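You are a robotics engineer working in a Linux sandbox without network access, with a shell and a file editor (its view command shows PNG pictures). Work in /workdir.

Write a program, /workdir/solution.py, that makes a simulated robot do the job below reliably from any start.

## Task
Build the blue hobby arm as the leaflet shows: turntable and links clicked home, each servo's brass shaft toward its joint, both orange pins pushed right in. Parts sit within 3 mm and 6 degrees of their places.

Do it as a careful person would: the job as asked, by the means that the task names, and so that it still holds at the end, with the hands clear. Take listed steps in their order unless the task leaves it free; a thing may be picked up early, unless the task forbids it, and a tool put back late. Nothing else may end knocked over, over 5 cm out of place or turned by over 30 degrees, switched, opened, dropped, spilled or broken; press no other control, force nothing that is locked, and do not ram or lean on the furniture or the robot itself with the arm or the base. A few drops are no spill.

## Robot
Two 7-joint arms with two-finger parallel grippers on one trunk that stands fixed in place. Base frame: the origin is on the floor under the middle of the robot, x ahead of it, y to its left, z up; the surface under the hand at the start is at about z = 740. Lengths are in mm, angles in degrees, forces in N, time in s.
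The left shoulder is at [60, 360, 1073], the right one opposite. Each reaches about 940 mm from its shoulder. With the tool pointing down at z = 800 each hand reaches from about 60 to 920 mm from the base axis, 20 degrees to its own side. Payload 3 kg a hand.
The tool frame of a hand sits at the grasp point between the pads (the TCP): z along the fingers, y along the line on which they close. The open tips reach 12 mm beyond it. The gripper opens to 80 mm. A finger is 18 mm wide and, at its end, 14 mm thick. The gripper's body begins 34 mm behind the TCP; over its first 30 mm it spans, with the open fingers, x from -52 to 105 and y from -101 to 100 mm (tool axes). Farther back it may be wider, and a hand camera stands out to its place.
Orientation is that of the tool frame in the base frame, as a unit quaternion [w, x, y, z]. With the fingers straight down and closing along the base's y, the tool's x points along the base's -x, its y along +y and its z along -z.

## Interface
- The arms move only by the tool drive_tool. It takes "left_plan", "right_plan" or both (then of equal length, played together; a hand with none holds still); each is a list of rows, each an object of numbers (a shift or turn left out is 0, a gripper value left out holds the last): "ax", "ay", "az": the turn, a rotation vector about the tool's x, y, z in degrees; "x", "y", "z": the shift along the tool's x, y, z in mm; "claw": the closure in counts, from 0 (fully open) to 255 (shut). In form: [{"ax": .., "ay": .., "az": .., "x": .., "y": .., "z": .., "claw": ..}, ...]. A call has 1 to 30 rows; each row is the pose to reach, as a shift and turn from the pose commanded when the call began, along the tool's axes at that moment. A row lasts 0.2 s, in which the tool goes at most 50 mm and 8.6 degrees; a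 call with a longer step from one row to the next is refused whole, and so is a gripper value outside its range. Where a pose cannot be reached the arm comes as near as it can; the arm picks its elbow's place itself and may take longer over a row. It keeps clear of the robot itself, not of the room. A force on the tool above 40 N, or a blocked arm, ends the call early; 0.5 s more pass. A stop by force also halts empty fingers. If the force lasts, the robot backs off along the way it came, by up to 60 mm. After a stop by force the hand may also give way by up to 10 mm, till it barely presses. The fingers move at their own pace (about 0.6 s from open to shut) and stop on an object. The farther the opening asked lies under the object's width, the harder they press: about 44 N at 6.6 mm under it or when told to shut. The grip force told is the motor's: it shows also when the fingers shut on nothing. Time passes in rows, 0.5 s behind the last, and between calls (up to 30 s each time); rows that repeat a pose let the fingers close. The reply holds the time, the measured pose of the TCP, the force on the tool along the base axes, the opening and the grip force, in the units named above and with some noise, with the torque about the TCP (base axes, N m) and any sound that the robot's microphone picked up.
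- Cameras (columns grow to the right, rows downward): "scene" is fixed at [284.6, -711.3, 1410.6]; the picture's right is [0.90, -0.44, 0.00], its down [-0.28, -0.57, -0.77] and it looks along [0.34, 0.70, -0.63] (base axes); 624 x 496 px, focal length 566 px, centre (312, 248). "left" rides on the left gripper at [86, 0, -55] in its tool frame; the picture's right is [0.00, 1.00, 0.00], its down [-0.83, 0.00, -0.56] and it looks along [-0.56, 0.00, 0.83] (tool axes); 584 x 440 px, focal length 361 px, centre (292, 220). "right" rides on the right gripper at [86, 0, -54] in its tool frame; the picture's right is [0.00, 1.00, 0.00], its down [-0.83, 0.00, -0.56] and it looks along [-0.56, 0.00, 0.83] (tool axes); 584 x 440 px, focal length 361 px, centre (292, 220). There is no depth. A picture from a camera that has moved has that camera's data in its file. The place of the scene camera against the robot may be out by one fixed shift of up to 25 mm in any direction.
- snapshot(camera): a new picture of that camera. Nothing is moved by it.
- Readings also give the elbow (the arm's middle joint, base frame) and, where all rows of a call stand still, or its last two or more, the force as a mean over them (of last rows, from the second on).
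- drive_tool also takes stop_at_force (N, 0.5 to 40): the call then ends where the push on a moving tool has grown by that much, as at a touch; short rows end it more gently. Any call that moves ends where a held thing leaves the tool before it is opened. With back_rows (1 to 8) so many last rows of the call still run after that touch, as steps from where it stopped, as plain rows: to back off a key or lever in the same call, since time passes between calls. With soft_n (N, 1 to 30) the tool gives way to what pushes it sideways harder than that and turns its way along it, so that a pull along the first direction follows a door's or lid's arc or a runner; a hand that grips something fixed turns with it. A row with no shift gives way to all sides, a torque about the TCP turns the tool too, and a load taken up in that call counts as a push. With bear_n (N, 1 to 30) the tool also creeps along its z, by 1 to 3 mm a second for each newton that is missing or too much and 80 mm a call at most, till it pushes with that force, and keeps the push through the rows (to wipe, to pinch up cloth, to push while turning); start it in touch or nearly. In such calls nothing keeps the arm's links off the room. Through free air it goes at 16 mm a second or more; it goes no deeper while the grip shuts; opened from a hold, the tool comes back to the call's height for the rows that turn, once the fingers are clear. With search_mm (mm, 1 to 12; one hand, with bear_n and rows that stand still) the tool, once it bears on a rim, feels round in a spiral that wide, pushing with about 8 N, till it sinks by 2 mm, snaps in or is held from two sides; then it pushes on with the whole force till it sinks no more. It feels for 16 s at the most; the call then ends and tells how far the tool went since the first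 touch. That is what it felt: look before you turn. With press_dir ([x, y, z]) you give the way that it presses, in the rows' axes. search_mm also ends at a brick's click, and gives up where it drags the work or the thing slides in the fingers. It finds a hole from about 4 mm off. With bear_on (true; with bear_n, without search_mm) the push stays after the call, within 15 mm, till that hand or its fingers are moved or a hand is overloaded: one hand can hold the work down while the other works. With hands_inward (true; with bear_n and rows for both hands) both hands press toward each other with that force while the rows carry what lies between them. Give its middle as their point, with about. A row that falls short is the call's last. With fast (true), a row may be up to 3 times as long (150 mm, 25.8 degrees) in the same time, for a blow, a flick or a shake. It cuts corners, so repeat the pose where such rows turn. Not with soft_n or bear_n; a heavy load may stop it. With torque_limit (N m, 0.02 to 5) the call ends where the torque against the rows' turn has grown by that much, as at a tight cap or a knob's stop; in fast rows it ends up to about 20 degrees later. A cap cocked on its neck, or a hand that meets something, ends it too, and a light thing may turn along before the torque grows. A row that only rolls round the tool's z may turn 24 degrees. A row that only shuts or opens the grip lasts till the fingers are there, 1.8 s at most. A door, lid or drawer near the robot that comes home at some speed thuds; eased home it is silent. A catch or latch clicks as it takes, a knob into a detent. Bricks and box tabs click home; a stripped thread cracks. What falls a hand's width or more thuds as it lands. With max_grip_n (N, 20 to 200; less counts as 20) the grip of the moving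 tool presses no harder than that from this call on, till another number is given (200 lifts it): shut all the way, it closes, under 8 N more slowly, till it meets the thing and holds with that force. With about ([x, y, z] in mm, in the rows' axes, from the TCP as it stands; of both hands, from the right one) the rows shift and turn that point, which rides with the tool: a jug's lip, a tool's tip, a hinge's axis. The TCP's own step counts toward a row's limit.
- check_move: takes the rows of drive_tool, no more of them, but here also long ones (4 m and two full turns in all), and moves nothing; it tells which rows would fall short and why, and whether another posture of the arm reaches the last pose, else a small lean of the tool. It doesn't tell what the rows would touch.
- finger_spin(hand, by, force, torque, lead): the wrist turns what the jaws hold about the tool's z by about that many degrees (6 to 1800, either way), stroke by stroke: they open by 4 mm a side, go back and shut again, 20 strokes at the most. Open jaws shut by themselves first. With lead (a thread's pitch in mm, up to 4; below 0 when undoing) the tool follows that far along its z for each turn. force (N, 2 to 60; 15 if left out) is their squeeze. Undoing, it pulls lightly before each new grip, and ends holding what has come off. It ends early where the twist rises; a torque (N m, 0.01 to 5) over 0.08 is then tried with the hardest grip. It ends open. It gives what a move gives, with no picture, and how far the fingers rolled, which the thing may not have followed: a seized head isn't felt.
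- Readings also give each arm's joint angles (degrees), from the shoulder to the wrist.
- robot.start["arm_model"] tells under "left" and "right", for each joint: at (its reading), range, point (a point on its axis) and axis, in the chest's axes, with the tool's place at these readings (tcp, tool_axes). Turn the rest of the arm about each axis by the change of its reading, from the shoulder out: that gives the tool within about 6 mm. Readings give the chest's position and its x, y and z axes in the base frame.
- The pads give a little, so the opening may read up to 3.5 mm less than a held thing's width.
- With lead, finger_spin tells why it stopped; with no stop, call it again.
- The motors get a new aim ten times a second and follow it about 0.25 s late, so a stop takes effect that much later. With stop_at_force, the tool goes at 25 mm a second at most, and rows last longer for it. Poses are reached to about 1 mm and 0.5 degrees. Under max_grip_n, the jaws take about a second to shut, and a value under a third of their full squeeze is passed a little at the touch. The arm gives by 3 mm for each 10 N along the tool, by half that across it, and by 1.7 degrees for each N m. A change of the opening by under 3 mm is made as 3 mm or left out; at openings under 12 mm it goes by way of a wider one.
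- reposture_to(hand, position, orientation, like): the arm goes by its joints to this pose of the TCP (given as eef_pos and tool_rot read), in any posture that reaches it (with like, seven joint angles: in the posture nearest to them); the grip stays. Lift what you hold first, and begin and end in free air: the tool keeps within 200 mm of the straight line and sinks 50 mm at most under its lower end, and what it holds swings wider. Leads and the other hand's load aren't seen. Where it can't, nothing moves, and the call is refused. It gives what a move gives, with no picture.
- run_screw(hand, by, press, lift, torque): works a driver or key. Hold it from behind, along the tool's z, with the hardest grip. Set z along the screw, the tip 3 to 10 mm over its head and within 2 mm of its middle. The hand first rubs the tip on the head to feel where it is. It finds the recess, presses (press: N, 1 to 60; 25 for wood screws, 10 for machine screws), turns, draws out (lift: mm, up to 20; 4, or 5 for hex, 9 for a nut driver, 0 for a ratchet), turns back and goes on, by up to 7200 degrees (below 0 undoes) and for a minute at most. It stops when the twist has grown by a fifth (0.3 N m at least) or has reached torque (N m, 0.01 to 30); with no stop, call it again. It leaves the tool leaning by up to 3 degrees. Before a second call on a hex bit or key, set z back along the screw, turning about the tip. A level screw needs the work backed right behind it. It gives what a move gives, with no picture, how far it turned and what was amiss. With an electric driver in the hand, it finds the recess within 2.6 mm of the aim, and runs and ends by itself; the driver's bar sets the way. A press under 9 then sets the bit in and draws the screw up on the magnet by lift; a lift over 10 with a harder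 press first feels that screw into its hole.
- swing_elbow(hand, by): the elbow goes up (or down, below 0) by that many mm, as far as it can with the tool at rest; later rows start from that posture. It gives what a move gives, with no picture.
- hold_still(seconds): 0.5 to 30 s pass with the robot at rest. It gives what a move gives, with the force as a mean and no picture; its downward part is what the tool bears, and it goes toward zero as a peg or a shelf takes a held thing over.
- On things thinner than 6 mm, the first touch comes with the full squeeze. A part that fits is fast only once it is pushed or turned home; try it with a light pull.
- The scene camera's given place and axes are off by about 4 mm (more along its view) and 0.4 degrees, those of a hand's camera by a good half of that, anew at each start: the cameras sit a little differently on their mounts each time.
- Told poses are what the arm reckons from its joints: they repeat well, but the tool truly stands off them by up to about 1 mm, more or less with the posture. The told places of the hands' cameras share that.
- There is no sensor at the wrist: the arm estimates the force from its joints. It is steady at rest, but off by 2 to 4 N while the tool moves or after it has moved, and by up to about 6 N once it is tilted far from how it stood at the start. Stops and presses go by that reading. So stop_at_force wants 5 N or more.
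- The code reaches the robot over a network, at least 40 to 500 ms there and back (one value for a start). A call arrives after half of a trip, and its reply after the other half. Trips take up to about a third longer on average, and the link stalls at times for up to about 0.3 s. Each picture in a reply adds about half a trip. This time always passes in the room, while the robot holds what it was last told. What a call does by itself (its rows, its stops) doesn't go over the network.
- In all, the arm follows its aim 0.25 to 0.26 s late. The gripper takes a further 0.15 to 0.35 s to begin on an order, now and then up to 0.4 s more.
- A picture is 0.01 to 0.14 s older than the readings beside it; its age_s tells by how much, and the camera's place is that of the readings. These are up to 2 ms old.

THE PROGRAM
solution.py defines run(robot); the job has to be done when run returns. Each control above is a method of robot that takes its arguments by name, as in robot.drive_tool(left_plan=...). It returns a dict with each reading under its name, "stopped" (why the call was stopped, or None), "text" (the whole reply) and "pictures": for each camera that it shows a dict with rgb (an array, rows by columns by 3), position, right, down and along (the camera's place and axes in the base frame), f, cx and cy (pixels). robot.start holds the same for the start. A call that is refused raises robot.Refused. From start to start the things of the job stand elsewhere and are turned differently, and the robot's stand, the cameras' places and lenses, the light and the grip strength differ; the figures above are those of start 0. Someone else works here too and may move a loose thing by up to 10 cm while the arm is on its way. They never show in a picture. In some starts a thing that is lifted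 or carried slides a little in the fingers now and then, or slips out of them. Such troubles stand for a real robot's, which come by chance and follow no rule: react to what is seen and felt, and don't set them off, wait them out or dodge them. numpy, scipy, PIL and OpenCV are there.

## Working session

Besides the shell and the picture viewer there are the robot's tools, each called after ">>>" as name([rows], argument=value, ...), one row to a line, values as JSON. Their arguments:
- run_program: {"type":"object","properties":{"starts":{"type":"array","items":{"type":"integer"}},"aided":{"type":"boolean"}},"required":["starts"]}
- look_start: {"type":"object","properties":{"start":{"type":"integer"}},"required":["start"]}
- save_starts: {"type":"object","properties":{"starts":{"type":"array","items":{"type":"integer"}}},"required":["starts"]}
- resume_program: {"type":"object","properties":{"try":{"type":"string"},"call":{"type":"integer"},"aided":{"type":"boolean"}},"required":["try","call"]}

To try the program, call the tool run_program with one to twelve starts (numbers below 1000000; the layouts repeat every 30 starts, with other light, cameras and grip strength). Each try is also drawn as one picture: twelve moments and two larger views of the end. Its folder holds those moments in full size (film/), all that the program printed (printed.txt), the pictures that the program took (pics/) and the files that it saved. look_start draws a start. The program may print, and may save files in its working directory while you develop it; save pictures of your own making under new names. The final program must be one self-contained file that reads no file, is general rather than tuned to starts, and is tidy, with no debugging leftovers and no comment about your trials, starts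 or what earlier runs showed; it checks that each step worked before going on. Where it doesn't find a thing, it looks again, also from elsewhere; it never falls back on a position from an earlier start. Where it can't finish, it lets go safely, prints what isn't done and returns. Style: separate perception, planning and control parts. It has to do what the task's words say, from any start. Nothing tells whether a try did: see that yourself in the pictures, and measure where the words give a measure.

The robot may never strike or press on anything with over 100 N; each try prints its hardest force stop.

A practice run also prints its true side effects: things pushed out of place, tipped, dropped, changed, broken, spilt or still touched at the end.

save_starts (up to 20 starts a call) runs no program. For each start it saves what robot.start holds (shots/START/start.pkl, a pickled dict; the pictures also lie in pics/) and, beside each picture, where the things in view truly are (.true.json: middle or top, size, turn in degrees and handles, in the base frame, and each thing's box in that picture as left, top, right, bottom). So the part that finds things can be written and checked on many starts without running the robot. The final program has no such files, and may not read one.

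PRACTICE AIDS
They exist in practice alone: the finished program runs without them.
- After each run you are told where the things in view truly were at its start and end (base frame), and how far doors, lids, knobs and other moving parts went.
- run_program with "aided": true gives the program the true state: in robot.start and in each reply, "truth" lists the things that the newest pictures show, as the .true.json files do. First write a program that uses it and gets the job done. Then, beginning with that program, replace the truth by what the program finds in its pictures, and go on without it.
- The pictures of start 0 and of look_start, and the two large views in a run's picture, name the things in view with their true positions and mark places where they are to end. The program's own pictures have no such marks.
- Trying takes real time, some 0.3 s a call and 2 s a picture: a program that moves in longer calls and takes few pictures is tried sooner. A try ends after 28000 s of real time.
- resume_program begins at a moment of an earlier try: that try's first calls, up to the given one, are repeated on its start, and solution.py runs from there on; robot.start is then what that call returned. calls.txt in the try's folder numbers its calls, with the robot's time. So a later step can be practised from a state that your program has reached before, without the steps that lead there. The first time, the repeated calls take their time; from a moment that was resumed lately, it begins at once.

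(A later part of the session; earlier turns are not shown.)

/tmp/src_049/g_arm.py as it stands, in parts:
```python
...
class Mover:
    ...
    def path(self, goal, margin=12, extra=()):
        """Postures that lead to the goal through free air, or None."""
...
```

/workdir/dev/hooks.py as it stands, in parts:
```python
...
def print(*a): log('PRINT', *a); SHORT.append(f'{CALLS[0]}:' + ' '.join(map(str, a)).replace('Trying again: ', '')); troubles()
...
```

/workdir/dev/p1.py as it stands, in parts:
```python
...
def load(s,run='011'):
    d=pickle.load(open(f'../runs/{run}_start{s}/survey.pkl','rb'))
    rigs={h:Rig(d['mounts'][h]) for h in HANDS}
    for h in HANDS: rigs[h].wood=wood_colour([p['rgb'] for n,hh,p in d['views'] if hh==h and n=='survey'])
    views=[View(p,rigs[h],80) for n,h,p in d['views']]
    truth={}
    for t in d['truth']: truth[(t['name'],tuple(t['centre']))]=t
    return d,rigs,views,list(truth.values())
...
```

>>> run_program(starts=[147,143,140])

```text
start 147: the program ran to its end; ended at 2205 s after 994 calls; force stops 0; side effects: none; picture: runs/050_start147/film.png
truly, at the start (base frame, mm): base motor middle [615.0, 213.0, 755.0], turned -37.0 degrees; ring bearing middle [492.0, 87.0, 745.0], turned -75.0 degrees; large servo middle [720.0, 138.0, 760.0], turned -3.0 degrees; small servo middle [528.0, -19.0, 752.0], turned -122.0 degrees; gripper palm middle [663.0, -329.0, 756.0], turned -68.0 degrees; gripper finger middle [474.0, -271.0, 749.0], turned 104.0 degrees; gripper finger middle [787.0, -229.0, 749.0], turned -91.0 degrees; joint pin middle [556.0, -59.0, 748.0], turned -92.0 degrees; joint pin middle [594.0, -175.0, 748.0], turned -70.0 degrees; turntable middle [516.0, 203.0, 766.0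], turned 113.0 degrees; upper arm link middle [741.0, -23.0, 760.0], turned 160.0 degrees; forearm link middle [661.0, -198.0, 748.0], turned 85.0 degrees; finger stand middle [565.0, -255.0, 747.0], turned -90.0 degrees; screw pack middle [555.0, 445.0, 748.0], turned -98.0 degrees; link stand middle [735.0, -135.0, 753.0], turned -90.0 degrees; target cup middle [545.0, -410.0, 762.0], turned 90.0 degrees
truly, at the end (base frame, mm): large servo middle [638.0, 15.0, 796.0], turned -89.0 degrees; small servo middle [632.0, -13.0, 887.0], turned -90.0 degrees; gripper palm middle [605.0, -106.0, 908.0], turned -86.0 degrees; gripper finger middle [583.0, -133.0, 914.0], turned -91.0 degrees; gripper finger middle [629.0, -130.0, 914.0], turned -87.0 degrees; joint pin middle [595.0, 15.0, 806.0], turned -90.0 degrees; joint pin middle [595.0, -14.0, 894.0], turned -89.0 degrees; turntable middle [620.0, 15.0, 796.0], turned -90.0 degrees; upper arm link middle [619.0, -2.0, 843.0], turned -90.0 degrees; forearm link middle [604.0, -61.0, 884.0], turned -90.0 degrees; finger stand middle [565.0, -255.0, 747.0], turned -90.0 degrees; screw pack middle [555.0, 445.0, 748.0], turned -98.0 degrees; link stand middle [735.0, -135.0, 753.0], turned -90.0 degrees; target cup middle [545.0, -410.0, 762.0], turned 90.0 degrees; grease tin middle [675.0, 450.0, 748.0], turned -80.0 degrees; white spares box right front ear middle [519.0, 553.0, 741.0], turned to -0.0 degrees (shut 90.0, open 0.0)
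truly, parts that move: white spares box right front ear turns from 90 (shut) to 0 (open) degrees: -0 at the start, -0 to -0 on the way, -0 at the end; white spares box right back ear turns from 90 (shut) to 0 (open) degrees: 0 at the start, 0 to 0 on the way, 0 at the end; white spares box inner wall turns from 90 (shut) to 0 (open) degrees: -0 at the start, -0 to -0 on the way, -0 at the end; white spares box right side turns from 90 (shut) to 0 (open) degrees: -0 at the start, -0 to -0 on the way, -0 at the end; white spares box front wall turns from 90 (shut) to 0 (open) degrees: -0 at the start, -0 to -0 on the way, -0 at the end; white spares box wall top turns from 90 (shut) to 0 (open) degrees: -0 at the start, -0 to -0 on the way, -0 at the end; white spares box right lid wing turns from 90 (shut) to 0 (open) degrees: 0 at the start, 0 to 0 on the way, 0 at the end
993 calls 1146s; lay upper arm; lay small servo; handover; 990:The arm is built.

start 143: the program ran to its end; ended at 1975 s after 981 calls; force stops 0; side effects: none; picture: runs/050_start143/film.png
truly, at the start (base frame, mm): base motor middle [655.0, -133.0, 755.0], turned -8.0 degrees; ring bearing middle [584.0, 81.0, 745.0], turned 60.0 degrees; large servo middle [825.0, 34.0, 760.0], turned 88.0 degrees; small servo middle [608.0, -105.0, 752.0], turned 136.0 degrees; gripper palm middle [876.0, -343.0, 756.0], turned 48.0 degrees; gripper finger middle [359.0, -191.0, 749.0], turned 113.0 degrees; gripper finger middle [489.0, -19.0, 749.0], turned 164.0 degrees; joint pin middle [548.0, -104.0, 748.0], turned -76.0 degrees; joint pin middle [652.0, -222.0, 748.0], turned -59.0 degrees; turntable middle [755.0, 133.0, 766.0], turned 13.0 degrees; upper arm link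 middle [830.0, -42.0, 756.0], turned 48.0 degrees; forearm link middle [752.0, -182.0, 752.0], turned 155.0 degrees; finger stand middle [615.0, -305.0, 747.0], turned -90.0 degrees; target cup middle [595.0, -460.0, 762.0], turned 90.0 degrees; target cup middle [705.0, -460.0, 762.0], turned 90.0 degrees; link stand middle [785.0, -185.0, 753.0], turned -90.0 degrees
truly, at the end (base frame, mm): large servo middle [688.0, -35.0, 796.0], turned -90.0 degrees; small servo middle [682.0, -63.0, 887.0], turned -90.0 degrees; gripper palm middle [655.0, -156.0, 908.0], turned -88.0 degrees; gripper finger middle [633.0, -183.0, 914.0], turned -90.0 degrees; gripper finger middle [677.0, -181.0, 914.0], turned -88.0 degrees; joint pin middle [645.0, -35.0, 806.0], turned -93.0 degrees; joint pin middle [645.0, -63.0, 894.0], turned -88.0 degrees; turntable middle [670.0, -35.0, 796.0], turned -90.0 degrees; upper arm link middle [669.0, -52.0, 843.0], turned -90.0 degrees; forearm link middle [654.0, -111.0, 884.0], turned -90.0 degrees; finger stand middle [615.0, -305.0, 747.0], turned -90.0 degrees; target cup middle [595.0, -460.0, 762.0], turned 90.0 degrees; target cup middle [705.0, -460.0, 762.0], turned 90.0 degrees; link stand middle [785.0, -185.0, 753.0], turned -90.0 degrees; target cup middle [595.0, -540.0, 762.0], turned 90.0 degrees; target cup middle [705.0, -540.0, 762.0], turned 90.0 degrees
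truly, parts that move: white spares box right front ear turns from 90 (shut) to 0 (open) degrees: -0 at the start, -0 to -0 on the way, -0 at the end; white spares box right side turns from 90 (shut) to 0 (open) degrees: -0 at the start, -0 to -0 on the way, -0 at the end; white spares box inner wall turns from 90 (shut) to 0 (open) degrees: -0 at the start, -0 to -0 on the way, -0 at the end; white spares box wall top turns from 90 (shut) to 0 (open) degrees: -0 at the start, -0 to -0 on the way, -0 at the end
980 calls 1116s; lay small servo; lay upper arm; handover; 977:The arm is built.

start 140: the program ran to its end; ended at 2009 s after 1024 calls; force stops 0; side effects: none; picture: runs/050_start140/film.png
truly, at the start (base frame, mm): base motor middle [708.0, -124.0, 755.0], turned 67.0 degrees; ring bearing middle [561.0, 25.0, 745.0], turned -84.0 degrees; large servo middle [740.0, 144.0, 760.0], turned 65.0 degrees; small servo middle [677.0, -57.0, 752.0], turned -79.0 degrees; gripper palm middle [866.0, -306.0, 759.0], turned 162.0 degrees; gripper finger middle [622.0, 73.0, 749.0], turned 103.0 degrees; gripper finger middle [632.0, -68.0, 749.0], turned -73.0 degrees; joint pin middle [570.0, -48.0, 748.0], turned -123.0 degrees; joint pin middle [570.0, -104.0, 748.0], turned -68.0 degrees; turntable middle [624.0, 218.0, 766.0], turned 30.0 degrees; upper arm link middle [870.0, -18.0, 759.0], turned 13.0 degrees; forearm link middle [850.0, -156.0, 753.0], turned 171.0 degrees; finger stand middle [665.0, -255.0, 747.0], turned -90.0 degrees; target cup middle [645.0, -410.0, 762.0], turned 90.0 degrees; screw pack middle [655.0, 445.0, 748.0], turned -98.0 degrees; target cup middle [755.0, -410.0, 762.0], turned 90.0 degrees
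truly, at the end (base frame, mm): large servo middle [738.0, 15.0, 796.0], turned -90.0 degrees; small servo middle [732.0, -13.0, 887.0], turned -90.0 degrees; gripper palm middle [705.0, -106.0, 908.0], turned -90.0 degrees; gripper finger middle [726.0, -132.0, 914.0], turned -90.0 degrees; gripper finger middle [682.0, -132.0, 914.0], turned -91.0 degrees; joint pin middle [695.0, 15.0, 806.0], turned -92.0 degrees; joint pin middle [695.0, -13.0, 894.0], turned -89.0 degrees; turntable middle [720.0, 15.0, 796.0], turned -90.0 degrees; upper arm link middle [719.0, -2.0, 843.0], turned -90.0 degrees; forearm link middle [704.0, -60.0, 884.0], turned -89.0 degrees; finger stand middle [665.0, -255.0, 747.0], turned -90.0 degrees; target cup middle [645.0, -410.0, 762.0], turned 90.0 degrees; screw pack middle [655.0, 445.0, 748.0], turned -98.0 degrees; target cup middle [755.0, -410.0, 762.0], turned 90.0 degrees; link stand middle [842.0, -134.0, 753.0], turned -88.0 degrees; target cup middle [645.0, -490.0, 762.0], turned 90.0 degrees
truly, parts that move: white spares box right front ear turns from 90 (shut) to 0 (open) degrees: -0 at the start, -0 to -0 on the way, -0 at the end; white spares box right side turns from 90 (shut) to 0 (open) degrees: -0 at the start, -0 to -0 on the way, -0 at the end; white spares box right back ear turns from 90 (shut) to 0 (open) degrees: 0 at the start, 0 to 0 on the way, 0 at the end
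1023 calls 1060s; lay small servo; lay gripper finger; lay upper arm; handover; 1019:The arm is built.
```

```bash
cd /workdir; export OMP_NUM_THREADS=1 OPENBLAS_NUM_THREADS=1; sed -n 251,267p src/c_kit.py; grep -n "HOLD_DOWN_SPOTS =" -B2 -A3 src/*.py; python3 - <<'E'
import glob,pickle,os
for cp in sorted(glob.glob('/workdir/runs/050_start147/cp*.pkl'),key=lambda p:int(os.path.basename(p)[2:-4]))[-6:]:
    st=pickle.load(open(cp,'rb')); print(cp,len(st['built']),st['load'] and st['load'][1],[(n,p[:3,3].round()) for n,p in st['things'] if 'gripper finger'==n])
E
dev/lg2.sh 050_start147 | tail -4 | cut -c1-700; grep -l "RECLICK" runs/0[34]*/printed.txt
```

```text
class Step:
    """A step of the leaflet: a part goes along its way into a seat on an earlier part, which it passes closely for
    the depth. The jaws take it to within the shortfall; the fingertips push on the button. If it has a catch,
    the click is the force that is enough for that; else the part is only eased in, with the touch."""

    def __init__(self, kind, parent, seat, depth, button, click=0, way=-Z, shortfall=0.0):
        self.kind, self.parent, self.seat, self.depth, self.click = kind, parent, seat, depth, click
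        self.button, self.way, self.shortfall = np.array(button, float), way, shortfall
        self.levers = parent in (UPPER_ARM, FOREARM, PALM)
        self.touch = 5.5 if not self.levers else 4.0 if parent is UPPER_ARM and kind is not PIN else 3.0

    def cost(self, hand):
        """Work high on the arm levers at the turntable's catch; the left hand is best placed to hold it down."""
        return 2.0 * (self.levers and hand == "left")


ALONG_Y = turn(X, -90)
src/c_kit.py-266-
src/c_kit.py-267-ALONG_Y = turn(X, -90)
src/c_kit.py:268:HOLD_DOWN_SPOTS = [lifted(scale * np.array([(-29, 0), (-27, -16), (-25, 18)]), 5.8) for scale in (1, 1.18)]
src/c_kit.py-269-STEPS = [Step(MOTOR, BASE, shift(0, 0, 5), 8, (0, 0, 29.6)),
src/c_kit.py-270-         Step(RING, BASE, shift(0, 0, 20), 4, (0, 25, 10)),
src/c_kit.py-271-         Step(TURNTABLE, BASE, shift(0, 0, 30), 5, (0, -10, 52), click=31),
/workdir/runs/050_start147/cp812.pkl 9 gripper palm [('gripper finger', array([ 788., -207.,  740.])), ('gripper finger', array([ 479., -294.,  741.]))]
/workdir/runs/050_start147/cp853.pkl 10 None [('gripper finger', array([ 788., -207.,  740.])), ('gripper finger', array([ 479., -294.,  741.]))]
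/workdir/runs/050_start147/cp864.pkl 10 gripper finger [('gripper finger', array([ 479., -294.,  741.]))]
/workdir/runs/050_start147/cp901.pkl 11 None [('gripper finger', array([ 479., -294.,  741.])), ('gripper finger', array([ 627., -112.,  902.]))]
/workdir/runs/050_start147/cp914.pkl 11 gripper finger [('gripper finger', array([ 627., -112.,  902.]))]
/workdir/runs/050_start147/cp951.pkl 12 None [('gripper finger', array([ 627., -112.,  902.])), ('gripper finger', array([ 583., -113.,  901.]))]
747 GRAS small servo r0 | 755 FIT small servo r0 | (36.0 0.9 0.6) | nopoke | c-0.1/0.6 [-1.0 -1.3 -1.4] | (0.2 0.3 1.2) | (-152.5 231.4 25.9) 
804 GRAS gripper palm r15 | 812 FIT gripper palm r0 | (29.1 0.4 0.4) | c0.0/0.2 [1.8 0.9 1.9] | (0.1 0.7 0.4) | (-164.3 189.3 11.6) 
857 GRAS gripper finger r12 | 864 FIT gripper finger r0 | (24.2 0.2 2.0) | c-0.5/0.4 [0.4 0.7 0.9] | straighten -0.5 | (-0.1 0.2 1.2) | (-163.8 178.0 165.9) 
906 GRAS gripper finger r12 | 914 FIT gripper finger r0 | (24.1 1.2 1.0) | c0.1/0.3 [-0.7 -1.5 -0.2] | straighten -0.2 | (0.0 1.5 4.4) | (-0.0 0.5 0.8) | (0.8 0.5 3.3) | (0.7 0.6 2.9) | (0.2 0.6 1.7) | (0.3 0.7 3.8) | (0.2 0.3 1.0) | (0.2 1.9 4.6) | 990 PRINT The arm is built.
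runs/034_start5/printed.txt
runs/037_start5/printed.txt
runs/038_start10/printed.txt
runs/038_start13/printed.txt
runs/038_start17/printed.txt
runs/038_start18/printed.txt
runs/038_start8/printed.txt
runs/039_start19/printed.txt
runs/040_start24/printed.txt
runs/043_start78/printed.txt
```

```bash
cd /workdir; ls; ls src dev; wc -l src/*.py; diff -rq src /tmp/src_049; ls runs | tail -20
```

```text
__pycache__
dev
m.png
m2.png
m3.png
m_scene.png
o000_review.jpg
pics
runs
shots
solution.py
src
start0
dev:
b1.py
b2.py
basestress.py
calcases.py
calstress.py
collect.py
common.py
cp000.pkl
creepstat.py
ed.py
endstat.py
evol.py
exp1.py
eyes.pkl
f_base.py
f_fore.py
f_palm.py
f_small.py
f_turn.py
f_upper.py
fitdims.py
holds.py
holds2.py
hooks.py
lg.sh
lg2.sh
lib0.py
lib1.py
mem.py
mk.sh
o1.txt
o2.txt
off.py
ortho.py
p1.py
p2.py
p3.py
p4.py
p5.py
palmstat.py
pinaxis.py
prof.out
q1.py
q2.py
q3.py
q4.py
q5.py
q6.py
replay.py
rests.py
sheet.py
sim.py
ssheet.py
t1.py
t18.py
t18b.py
t18c.py
t18d.py
t2.py
t3.py
t4.py
t5.py
t6.py
t7.py
t8.py
t9.py
t_small.py
t_way.py
things0.pkl
things12.pkl
things15.pkl
things19.pkl
things2.pkl
things20.pkl
things25.pkl
things29.pkl
things3.pkl
things6.pkl
things9.pkl
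top.py
w.sh
world0.pkl
world12.pkl
world15.pkl
world19.pkl
world2.pkl
world20.pkl
world25.pkl
world29.pkl
world3.pkl
world6.pkl
world9.pkl

src:
a_head.py
b_geometry.py
c_kit.py
d_view.py
e_fit.py
f_search.py
ff_scene.py
g_arm.py
h_plan.py
i_machine.py
j_build.py
    18 src/a_head.py
   295 src/b_geometry.py
   319 src/c_kit.py
   178 src/d_view.py
   126 src/e_fit.py
   325 src/f_search.py
   163 src/ff_scene.py
   250 src/g_arm.py
   358 src/h_plan.py
   150 src/i_machine.py
   622 src/j_build.py
  2804 total
048_start132
048_start133
048_start134
048_start135
048_start136
048_start137
048_start138
049_start139
049_start140
049_start141
049_start142
049_start143
049_start144
049_start145
049_start146
049_start147
049_start148
050_start140
050_start143
050_start147
```

```bash
cd /workdir; cat src/j_build.py
```

```text
# Camera places (x, y, heading, dip) high over the table: the first in the robot's frame, the others from the base.
FIRST_LOOKS = {"right": [(340, -240, 0, 56), (400, -300, 40, 56), (540, -360, 75, 56)],
               "left": [(340, -40, 0, 56), (400, 300, -40, 56), (540, 360, -75, 56)]}
SURVEY = {"right": [(-130, -215, 0, 62), (-120, -480, 0, 56), (-60, -330, -45, 56), (-150, -535, 90, 56),
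                    (70, -495, 90, 56), (100, -175, 135, 56), (30, -275, 180, 64), (-70, -75, -90, 60)],
          "left": [(-330, 225, -45, 56), (-110, 105, 0, 62), (-110, 385, -90, 56), (70, 285, -90, 56),
                   (50, 45, 180, 64), (-10, -75, 90, 60)]}
SURVEY_HEIGHT = TABLE + 370
BASE_LOOKS = [(0, 56, 260), (60, 50, 280), (140, 65, 240), (-70, 56, 260)]


def unseen_space(far):
    """What the arms keep out of till they have seen the table: all that is low, and the leaflet's side."""
    solids = box((0, 1300), 2000, (TABLE, TABLE + 135), OTHER) + box((far, 1300), 2000, (TABLE, TABLE + 265), OTHER)
    return Space([(Shape(solids), np.eye(4))])


class Observer:
    """Moves the arms through free air and looks at the scene."""

    def __init__(self, robot):
        self.machine = Machine(robot)
        self.planner = Planner(self.machine.arms)
        self.scene, self.unseen = None, unseen_space(800)
        self.holder = self.load = self.grip = None
        self.last_seen = {}

    def space(self, *without):
        return self.unseen or Space(self.scene.bodies(*without), self.scene.clutter)

    @property
    def held(self):
        """The load as a thing in the room."""
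        return Thing(self.load.kind, self.machine.tool(self.holder) @ self.load.pose)

    @property
    def doubt(self):
        """How far the load may swing out of its place if it turns between the pads."""
        reach = np.linalg.norm(self.load.probes[:, ::2], axis=1).max()
        return max(0.3 * reach, 25 * self.grip.is_rough)

    def mover(self, hand, *without):
        machine, idle = self.machine, other(hand)
        space = self.space(*without).beside(machine.arms[idle], machine.joints(idle), machine.opening(idle))
        mover = Mover(machine.arms[hand], space.plus(self.held.body) if self.holder == idle else space,
                      machine.joints(hand), machine.opening(hand))
        if self.holder == hand:
            mover.load, mover.doubt = self.load, self.doubt
        return mover

    def helper(self, hand, tools, *without):
        """A mover for the other hand that keeps clear of this hand at some poses near its own."""
        mover, arm = self.mover(other(hand), *without), self.machine.arms[hand]
        for posture in arm.solve(np.array(tools), self.machine.joints(hand), ease=False, margin=3)[0]:
            mover.space = mover.space.beside(arm, posture, min(self.machine.opening(hand) + 14, 80))
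        return mover

    def travel(self, hand, tool, joints):
        if not self.machine.travel(self.mover(hand), tool, joints, insist=True):
            raise Trouble(f"the {hand} arm has no free way")

    def try_travel(self, hand, tool, insist=False):
        """Goes to a pose in any posture; returns whether it could."""
        mover = self.mover(hand)
        (joints,), (cost,) = mover.postures(tool[None])
        return cost < np.inf and mover.room(tool[None])[0] > 5 and self.machine.travel(mover, tool, joints, insist)

    def try_parking(self, hand, insist=False):
        aside = pose(DOWNWARD, (330, 580 * SIDE[hand], 1130))
        return np.linalg.norm((self.machine.tool(hand) - aside)[:3, 3]) < 20 or self.try_travel(hand, aside, insist)

    def park(self, hand):
        """Takes an arm to its own side; if the other is in the way, that goes first."""
        if not self.try_parking(hand):
            self.try_parking(other(hand))
            if not self.try_parking(hand, insist=True):
                raise Trouble(f"the {hand} arm cannot get out of the way")

    def view(self, hand):
        machine, idle = self.machine, other(hand)
        screen = hand_shape(round(machine.opening(idle))), machine.tool(idle)
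        return View(machine.picture(hand), machine.rigs[hand], machine.opening(hand), [screen])

    def views_from(self, hand, looks):
        """Views from those of some camera places (eye, heading, dip) that the hand can get to."""
        self.park(other(hand))
        mount = self.machine.rigs[hand].mount
        return [self.view(hand) for look in looks if self.try_travel(hand, look_pose(mount, *look))]

    def high_views(self, hand, origin, places):
        return self.views_from(hand, [((origin[0] + x, origin[1] + y, SURVEY_HEIGHT), heading, dip)
                                      for x, y, heading, dip in places])

    def look_at(self, mover, points, distance, unlike=()):
        """Takes a hand to where its camera sees some points well; returns whether it could."""
        hand = mover.arm.hand
        lookouts = self.planner.lookouts(mover, self.machine.rigs[hand].mount, points, distance, unlike)
        return any(self.machine.travel(self.mover(hand), tool, joints) for tool, joints in lookouts[:6])

    def close_views(self, points, count, distance, unlike=()):
        """So many views of some points from different sides, by the nearer hand or else by the other."""
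        views, nearer = [], HANDS[int(points[:, 1].mean() < 0)]
        for hand in (nearer, other(nearer)):
            while len(views) < count:
                self.park(other(hand))
                if not self.look_at(self.mover(hand), points, distance, [view.eye for view in [*unlike, *views]]):
                    break
                views.append(self.view(hand))
        return views

    def survey(self):
        """Finds the base, calibrates the cameras on it, and finds all else on the table."""
        views, base = [], None
        for places in zip(*FIRST_LOOKS.values()):
            if not base:
                for hand, place in zip(FIRST_LOOKS, places):
                    views += self.high_views(hand, (0, 0), [place])
                for rig in self.machine.rigs.values():
                    rig.wood = wood_colour([view.rgb for view in views if view.rig is rig])
                base = find_base(views)
        if not base:
            raise Trouble("the base is nowhere to be seen")
        self.unseen = unseen_space(base.centre[0] + 180)
        for hand in HANDS:
            views += self.high_views(hand, base.centre, SURVEY[hand])
            aims = [(-SIDE[hand] * heading, dip, far) for heading, dip, far in BASE_LOOKS]
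            views += self.views_from(hand, [(base.centre - far * sight(heading, dip), heading, dip)
                                            for heading, dip, far in aims])
        support = calibrate(base, views)
        if support < 0.5:
            raise Trouble("the cameras do not agree on the base")
        self.scene = Scene(base, 0.78 * support)
        for kind in self.scene.missing():
            self.scene.search(kind, views)
        self.scene.map_clutter(views)
        self.unseen = None

    def find(self, kind, near):
        """Looks for a thing: first round a place, then everywhere."""
        views = self.close_views(lifted(circle(70, 12) + near[:2], TABLE + 10), 3, 300)
        if self.scene.search(kind, views, near[:2] + np.array([[-170], [170]])):
            return
        for hand in HANDS:
            views += self.high_views(hand, self.scene.base.centre, SURVEY[hand])
        if not self.scene.search(kind, views):
            raise Trouble(f"the {kind.name} is nowhere to be seen")

    def forget(self, thing):
        """Takes a thing out of the scene, to be looked for again."""
        self.scene.things.remove(thing)
        self.last_seen[thing.kind] = thing.centre

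    def review(self, thing, views):
        """Corrects the pose of a loose thing, which the last of some views must show; returns the match."""
        match = self.scene.review(thing, views)
        if not match or not match.fits(views[-1]):
            self.forget(thing)
            raise Trouble(f"the {thing.kind.name} is not where it was")
        return match

    def inspect(self, thing):
        """Takes a close look at a loose thing from two sides, and returns the views."""
        views = self.close_views(thing.probes, 2, 110 + 1.2 * thing.kind.shape.radius)
        if views:
            self.review(thing, views)
        return views


class Handler(Observer):
    """Picks things up, passes them on and lays them down. The load's pose is in the frame of the holder's tool."""

    @contextmanager
    def attempt(self, tool):
        """Has the planner shun a pose of the tool if what is done there fails."""
        try:
            yield
        except Trouble:
            self.planner.failed.append(tool)
            raise

    def take(self, hand, kind, grip):
        self.holder, self.load = hand, Thing(kind, inverse(grip.tool))
        self.grip = Grip(grip.tool, grip.width, is_rough=grip.is_rough)

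    def check_load(self):
        """Notices if the load has slipped out, or has turned so that the jaws have another opening."""
        if not self.load:
            return
        if self.machine.was_stopped or not self.grip.explains(self.machine.opening(self.holder)):
            self.machine.set_opening(self.holder, 0)
        opening, held = self.machine.opening(self.holder), self.held
        if opening < EMPTY_JAWS:
            self.last_seen[held.kind] = held.centre
            self.holder = self.load = self.grip = None
            raise Trouble(f"the {held.kind.name} slipped out")
        if not self.grip.explains(opening):
            self.grip = Grip(self.grip.tool, max(self.grip.width, opening + 2), is_rough=True)
            raise Trouble(f"the {held.kind.name} has turned in the jaws")

    def see_load(self, views, wobble):
        """Corrects where the load sits in the jaws; the first view is the holder's. Returns the match."""
        before, match = self.load.pose, self.scene.in_jaws(self.load, views, wobble)
        self.grip = Grip(inverse(self.load.pose), self.grip.width, is_rough=not match.is_sound)
        if not match.is_sound or self.load.kind.apart(before, self.load.pose) > 4:
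            raise Trouble(f"the {self.load.kind.name} has slid in the jaws")
        return match

    def close_on(self, hand, grip, goal, retreat, opening):
        """Takes open jaws to a pose and shuts them. If they do not hold the thing as they should, they go back."""
        machine = self.machine
        machine.glide(hand, slid(goal, 0.6 * retreat))
        if machine.feel(hand, goal) < 2.5:
            machine.set_opening(hand, 0)
            if grip.explains(machine.opening(hand)):
                return
            machine.set_opening(hand, opening)
        machine.glide(hand, slid(goal, retreat))
        raise Trouble("the jaws missed")

    def grasp(self, thing, pick, views):
        """Picks a thing up."""
        machine, hand, planned = self.machine, pick.arm.hand, thing.pose
        self.park(other(hand))
        machine.set_opening(hand, pick.opening)
        with self.attempt(pick.tool):
            self.travel(hand, slid(pick.tool, pick.retreat), pick.joints)
            view = self.view(hand)
            match, on_thing = self.review(thing, views + [view]), inverse(planned) @ pick.tool
        room = self.space().hand_room((thing.pose @ on_thing)[None], pick.opening)[0]
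        if room < -0.6 or thing.kind.apart(planned, thing.pose) > 6:
            raise Trouble(f"the {thing.kind.name} lies otherwise than it seemed")
        with self.attempt(pick.tool):
            self.close_on(hand, pick.grip, match.as_seen(view) @ on_thing, pick.retreat, pick.opening)
        self.scene.things.remove(thing)
        self.take(hand, thing.kind, pick.grip)
        down = machine.tool(hand)
        is_up = any(machine.feel(hand, slid(down, pick.lift), 15, 0) < 5 for _ in range(2))
        self.check_load()
        if not is_up:
            machine.feel(hand, down, 5)
            self.forget(self.release(pick))
            raise Trouble(f"the {thing.kind.name} does not come free")

    def draw_back(self, hand, offset):
        """Draws open jaws off a thing; if they catch on it, they open wider."""
        machine = self.machine
        goal = slid(machine.tool(hand), offset)
        if machine.feel(hand, goal, 12, 4) > 15:
            machine.set_opening(hand, min(machine.opening(hand) + 12, 80))
            if machine.feel(hand, goal, 12, 4) > 15:
                raise Trouble(f"the {hand} hand is caught")

    def release(self, access):
        """Lets go of the load, draws the hand back, and returns the part as a thing of the scene."""
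        machine, hand, thing = self.machine, self.holder, self.held
        machine.set_opening(hand, access.opening)
        self.scene.things.append(thing)
        self.holder = self.load = self.grip = None
        self.draw_back(hand, access.retreat)
        return thing

    def lay_down(self):
        """Lays the load on a bare spot."""
        hand, grip = self.holder, self.grip
        layings = self.planner.layings(self.space(), self.held, [grip], [hand], self.scene.base)
        laying = best_of(layings) or min(layings, key=lambda laying: laying.cost, default=None)
        if not laying:
            raise Trouble(f"there is no place for the {self.load.kind.name}")
        self.park(other(hand))
        with self.attempt(laying.tool):
            self.travel(hand, slid(laying.tool, (30 + 1.6 * self.doubt) * Z), laying.joints)
        self.check_load()
        short = self.machine.feel(hand, laying.tool, 5)
        thing = self.release(laying)
        if grip.is_rough or short > 4 or not thing.kind.rests_firmly(thing.pose[2, :3]):
            self.forget(thing)

    def hand_over(self, handover):
        """Passes the load to the other hand, which first has a look at it from the side."""
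        machine, giver, taker, grip = self.machine, self.holder, other(self.holder), handover.taker.grip
        opening, ready = grip.opening(Handover.SPARE), handover.where @ grip.tool @ shift(-Access.RETREAT * Z)
        with self.attempt(handover.taker.tool):
            self.park(taker)
            self.travel(giver, handover.where @ self.grip.tool, handover.postures[0])
            self.check_load()
            machine.set_opening(taker, opening)
            eyes = [machine.eye(giver), (ready @ machine.rigs[taker].mount)[:3, 3]]
            views = [self.view(taker)] if self.look_at(self.mover(taker), self.held.probes, 170, eyes) else []
            self.travel(taker, ready, handover.postures[1])
            self.check_load()
            views = [self.view(giver), *views, self.view(taker)]
            goal = self.see_load(views, ARM_WOBBLE).as_seen(views[-1]) @ grip.tool
            self.close_on(taker, grip, goal, -Access.RETREAT * goal[:3, 2], opening)
        machine.set_opening(giver, self.grip.opening(Handover.SPARE))
        self.take(taker, self.load.kind, grip)
< truncated lines 298-325 >
...alg.norm(points - self.scene.seat(step)[:3, 3], axis=1))
        return points[order[:len(points) * 2 // 3]]

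    def line_up(self, step, fitting, hands):
        """Brings the load straight before its seat, by sight; returns the tool's pose at which it is in."""
        machine, hand, parent = self.machine, self.holder, self.scene.parent(step)
        on_parent = inverse(parent.pose) @ fitting.thing.pose
        for _ in range(4):
            views = [self.view(eye) for eye in hands]
            self.scene.anchor(parent, views, [self.held.body])
            match, place = self.see_load(views, NO_WOBBLE), parent.pose @ on_parent
            goal = machine.tool(hand) @ inverse(views[0].tool) @ place @ self.grip.tool
            _, aside, angle = misplacement(step, place, match.pose)
            if aside < 2 and angle < 2:
                break
            machine.glide(hand, slid(goal, fitting.lift), 4)
        return goal

    def poke(self, hand, touches, way):
        """Brings shut jaws to just before the first of some touches that they can get to. Returns the tool's pose
        at the touch, or None."""
        if touches:
            self.machine.set_opening(hand, 0)
        return next((tool for _, tool, joints in touches
                     if self.machine.travel(self.mover(hand), slid(tool, -30 * way), joints)), None)

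    @contextmanager
    def steadied(self, step, hand, tools):
        """While a hand works high on the arm, at some poses, the other holds the turntable down if it can."""
        machine, helper, touch = self.machine, other(hand), None
        for spots in HOLD_DOWN_SPOTS if step.levers else ():
            turntable = self.scene.part(TURNTABLE)
            touches = self.planner.touches(self.helper(hand, tools, turntable), turntable, spots, -Z, 0)
            touch = self.poke(helper, touches, -Z)
            if touch is not None:
                machine.glide(helper, slid(touch, 3 * Z), 5)
                machine.lean(helper, 22)
                break
        try:
            yield
        finally:
            if touch is not None:
                machine.glide(helper, slid(touch, 38 * Z), 5)

    def insert(self, step, fitting, goal):
        """Slides the load, which is lined up, into its seat. Where it meets a rim, it tries a little to the side."""
        machine, hand, way = self.machine, self.holder, -unit(fitting.lift)
        for before in (4, 8):
            machine.glide(hand, slid(goal, fitting.lift + before * way), 2)
        unloaded, ends = machine.force(hand), slid(goal, SEARCH @ self.scene.seat(step)[:3, :3].T)
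        for is_retry, end in enumerate(ends):
            if is_retry:
                machine.nudge(hand, across((end - machine.tool(hand))[:3, 3], way) - 5 * way)
            self.check_load()
            machine.creep(hand, end, way, step.touch, unloaded)
            if (goal - machine.tool(hand))[:3, 3] @ way < 2.6:
                return
        machine.glide(hand, slid(goal, fitting.lift), 5)
        raise Trouble(f"the {step.kind.name} does not go in")

    def fit(self, step, fitting):
        """Puts the load into its seat, and returns it as a thing of the scene."""
        machine, hand = self.machine, self.holder
        self.park(other(hand))
        with self.attempt(fitting.tool):
            self.travel(hand, slid(fitting.tool, fitting.lift), fitting.joints)
        self.check_load()
        tools = [fitting.tool, slid(fitting.tool, fitting.retreat)]
        eye, points = machine.eye(hand), self.joint_points(step, self.held)
        level_eye = points.mean(0) + across(eye - points.mean(0), unit(fitting.lift))
        watched = self.look_at(self.helper(hand, tools), points, 170, [eye, level_eye])
        self.check_load()
        goal = self.line_up(step, fitting, [hand, other(hand)][:1 + watched])
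        with self.steadied(step, hand, tools):
            self.insert(step, fitting, goal)
            self.check_load()
            if step.parent is PALM:
                machine.glide(hand, self.scene.straightening(step) @ machine.tool(hand), 0.5)
            return self.release(fitting)

    def reach_for(self, step, part, way, depth):
        """Brings the better placed hand to just before a part's button; returns it and its pose at the touch."""
        movers = {hand: Mover(arm, self.space(part), arm.home, 0) for hand, arm in self.machine.arms.items()}
        touches = {hand: self.planner.touches(movers[hand], part, step.button[None], way, depth) for hand in HANDS}
        costs = {hand: step.cost(hand) + touches[hand][0][0] for hand in HANDS if touches[hand]}
        for hand in sorted(costs, key=costs.get):
            self.park(other(hand))
            touch = self.poke(hand, touches[hand], way)
            if touch is not None:
                return hand, touch
        return None, None

    def press(self, step, part, force):
        """Pushes a part with the fingertips: with a force till it snaps in, or with none just as far as its seat.
        Returns whether it snapped."""
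        machine, seat = self.machine, self.scene.seat(step)
        way = seat[:3, :3] @ step.way
        out = (seat - part.pose)[:3, 3] @ way
        hand, touch = self.reach_for(step, part, way, out)
        if not hand:
            return False
        view = self.view(hand)
        self.scene.anchor(self.scene.parent(step), [view], [])
        touch = machine.tool(hand) @ inverse(view.tool) @ touch
        with self.steadied(step, hand, [touch]):
            for before in (14, 8, 3):
                machine.glide(hand, slid(touch, -before * way), 4)
            end = slid(touch, (out + (6 if force else -0.2 * step.levers)) * way)
            gone, snapped = machine.creep(hand, end, way, force or step.touch, machine.force(hand))
            machine.nudge(hand, -gone)
            machine.glide(hand, slid(touch, -30 * way), 6)
        return snapped

    def click_again(self):
        """After a catch was heard to let go, presses each one home; the turntable's is reached through its servo."""
        self.machine.popped, built = False, self.scene.built
        turntable, servo, *links = [step for step in STEPS if step.click or step.kind is LARGE_SERVO]
        for step in [servo if servo in built else turntable, *links]:
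            if step in built:
                self.press(step, built[step], step.click or turntable.click)

    def measure(self, step, part):
        """How far a part that was put in stands out of its seat, with all earlier catches home."""
        if self.machine.popped:
            self.click_again()
        earlier = []
        for _ in range(2):
            earlier = self.close_views(self.joint_points(step, part), 2, 170, earlier)
            out = self.scene.standing_out(step, part, earlier)
            if out is not None:
                return out
        raise Trouble(f"the {step.kind.name} is not in its seat")

    def finish(self, step, part, tolerance):
        """Checks a part that was put in, and presses it till it is home."""
        is_fast = not step.click
        for more in (0, 4, 4):
            if self.measure(step, part) < tolerance and is_fast:
                return
            is_fast |= self.press(step, part, step.click and step.click + more)
        if self.measure(step, part) > (1.6 if is_fast else 0.7):
            raise Trouble(f"the {step.kind.name} is not home")

    def recheck(self):
        """Checks again the parts that no catch holds. One that is not home has to be fitted anew."""
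        built = self.scene.built
        for step in [step for step in built if not step.click and step.parent is not BASE]:
            try:
                self.finish(step, built[step], 1.6)
            except Trouble:
                self.scene.unbuild(step)
                raise


class Builder(Fitter):
    """Goes through the leaflet's steps."""

    def __init__(self, robot):
        super().__init__(robot)
        self.in_the_way, self.is_done = [], False

    @property
    def steps_left(self):
        return [step for step in STEPS if not self.scene or step not in self.scene.built]

    @property
    def meeting_spot(self):
        return np.array([self.scene.base.centre[0] - 220, 0, TABLE + 150])

    def deliver(self, step):
        """Puts the load in, or else passes it to the other hand, or else lays it down."""
        space, seat, planner = self.space(), self.scene.seat(step), self.planner
        fitting = best_of(planner.fittings(space, step, seat, [self.grip], [self.holder]))
        if fitting:
            part = self.fit(step, fitting)
            self.finish(step, part, 1.1)
            return self.scene.built.update({step: part})
        holding = Access(self.machine.arms[self.holder], space, self.load, self.grip, Z, None, 0)
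        holding.extra = 0
        takers = planner.fittings(space, step, seat, grips_of(step.kind), [other(self.holder)])
        handover = best_of(handovers([holding], takers, self.meeting_spot))
        return self.hand_over(handover) if handover else self.lay_down()

    def best_pick(self, space, step, seat, picks):
        """The pick that leads to a fitting at the least cost, by itself or through a handover, or None."""
        direct = self.planner.direct(space, step, seat, picks)
        options = [(direct.cost + direct.extra, direct.chosen[0])] if direct else []
        if picks and (not direct or options[0][0] > 7):
            takers = self.planner.fittings(space, step, seat, grips_of(step.kind))
            handover = best_of(handovers(picks, takers, self.meeting_spot))
            options += [(handover.cost + handover.extra + 1, handover.giver)] if handover else []
        return min(options, key=lambda option: option[0], default=(0, None))[1]

    def make_room(self, point, wanted):
        """Sets aside a loose thing near a point, other than the one that is wanted."""
        nearness = {thing: np.linalg.norm(thing.probes - point, axis=1).min() for thing in self.scene.loose()}
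        for thing in sorted(nearness, key=nearness.get):
            if thing is not wanted and nearness[thing] < 150 and self.set_aside(thing, self.inspect(thing)):
                return
        raise Trouble(f"there is no room to work on the {wanted.kind.name}")

    def fetch(self, step):
        """Picks up the part for a step; where that cannot lead to its seat, moves it or what is in the way."""
        seat = self.scene.seat(step)
        if not self.scene.loose(step.kind):
            return self.find(step.kind, seat[:3, 3])
        thing = min(self.scene.loose(step.kind), key=lambda thing: np.linalg.norm(thing.centre - seat[:3, 3]))
        views, space = self.inspect(thing), self.space(thing)
        out, aside, _ = misplacement(step, seat, thing.pose)
        is_in = aside < 6 and out < step.depth
        lift = -(seat[:3, :3] @ step.way) * (step.depth + 15) if is_in else 60 * Z
        pick = self.best_pick(space, step, seat, self.planner.picks(space, thing, lift))
        if pick:
            self.grasp(thing, pick, views)
        elif not best_of(self.planner.fittings(space, step, seat, grips_of(step.kind))):
            self.make_room(seat[:3, 3], thing)
        elif not self.set_aside(thing, views):
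            self.make_room(thing.centre, thing)

    def access_cost(self, step, seat, thing, space, later):
        """What it costs to get a part from a space to its seat in a later one."""
        picks = self.planner.picks(space, thing)
        plan = self.planner.direct(later, step, seat, picks) or best_of(picks)
        return plan.cost + plan.extra + 5 * isinstance(plan, Access) if plan else np.inf

    def crowded(self):
        """The loose parts that lie on the base, or will be hard to get at once the arm stands beside them."""
        base, waiting, standing, found = self.scene.base, self.scene.loose(), [], []
        for step, seat in self.scene.places().items():
            distances = {thing: np.linalg.norm((thing.probes - base.centre)[:, :2], axis=1).min()
                         for thing in waiting if thing.kind is step.kind}
            thing = min(distances, key=distances.get, default=None)
            if thing and standing and distances[thing] < 190:
                space = self.space(thing, *set(self.scene.loose()) - set(waiting))
                later = space.plus(*standing)
                costs = [self.access_cost(step, seat, thing, each, later) for each in (space, later)]
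                found += [thing] * bool(distances[thing] < 50 or costs[1] > costs[0] + 1)
            waiting = [each for each in waiting if each is not thing]
            standing.append((step.kind.shape, seat))
        return found

    def advance(self, step):
        """Does the next thing that leads on to a step or, with none left, to the end."""
        self.check_load()
        if self.load:
            is_ready = step and self.load.kind is step.kind and not self.grip.is_rough and not self.machine.popped
            self.deliver(step) if is_ready else self.lay_down()
        elif self.machine.popped:
            self.click_again()
            self.recheck()
        elif self.last_seen:
            self.find(*self.last_seen.popitem())
        elif self.in_the_way:
            thing = self.in_the_way[0]
            if thing not in self.scene.things or not self.set_aside(thing, self.inspect(thing)):
                del self.in_the_way[0]
        elif step:
            self.fetch(step)
        else:
            self.recheck()
            self.is_done = not self.machine.popped

    def build(self):
        self.survey()
        self.in_the_way = self.crowded()
        self.assemble()

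    def assemble(self):
        tries = Counter({STEPS[0]: -4 * len(self.in_the_way)})
        while not self.is_done:
            step = next(iter(self.steps_left), None)
            tries[step] += 1
            if tries[step] > (24 if step else 5):
                raise Trouble(f"the {step.kind.name} could not be fitted" if step else "the last check fails")
            try:
                self.advance(step)
            except Trouble as trouble:
                print(f"Trying again: {trouble}.")

    def withdraw(self):
        """Lays down what is still held, and takes both hands clear and back to where they began."""
        actions = [self.lay_down] * bool(self.load) + [partial(self.park, hand) for hand in 2 * HANDS]
        for action in actions + [partial(self.try_travel, hand, arm.tool) for hand, arm in self.machine.arms.items()]:
            try:
                action()
            except Trouble as trouble:
                print(f"While withdrawing: {trouble}.")


def run(robot):
    builder = Builder(robot)
    try:
        builder.build()
        print("The arm is built.")
    except Exception as trouble:
        parts = ", ".join(step.kind.name for step in builder.steps_left)
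        print(f"Not done: {trouble}. Still to be fitted: {parts or 'nothing'}.")
    builder.withdraw()
```

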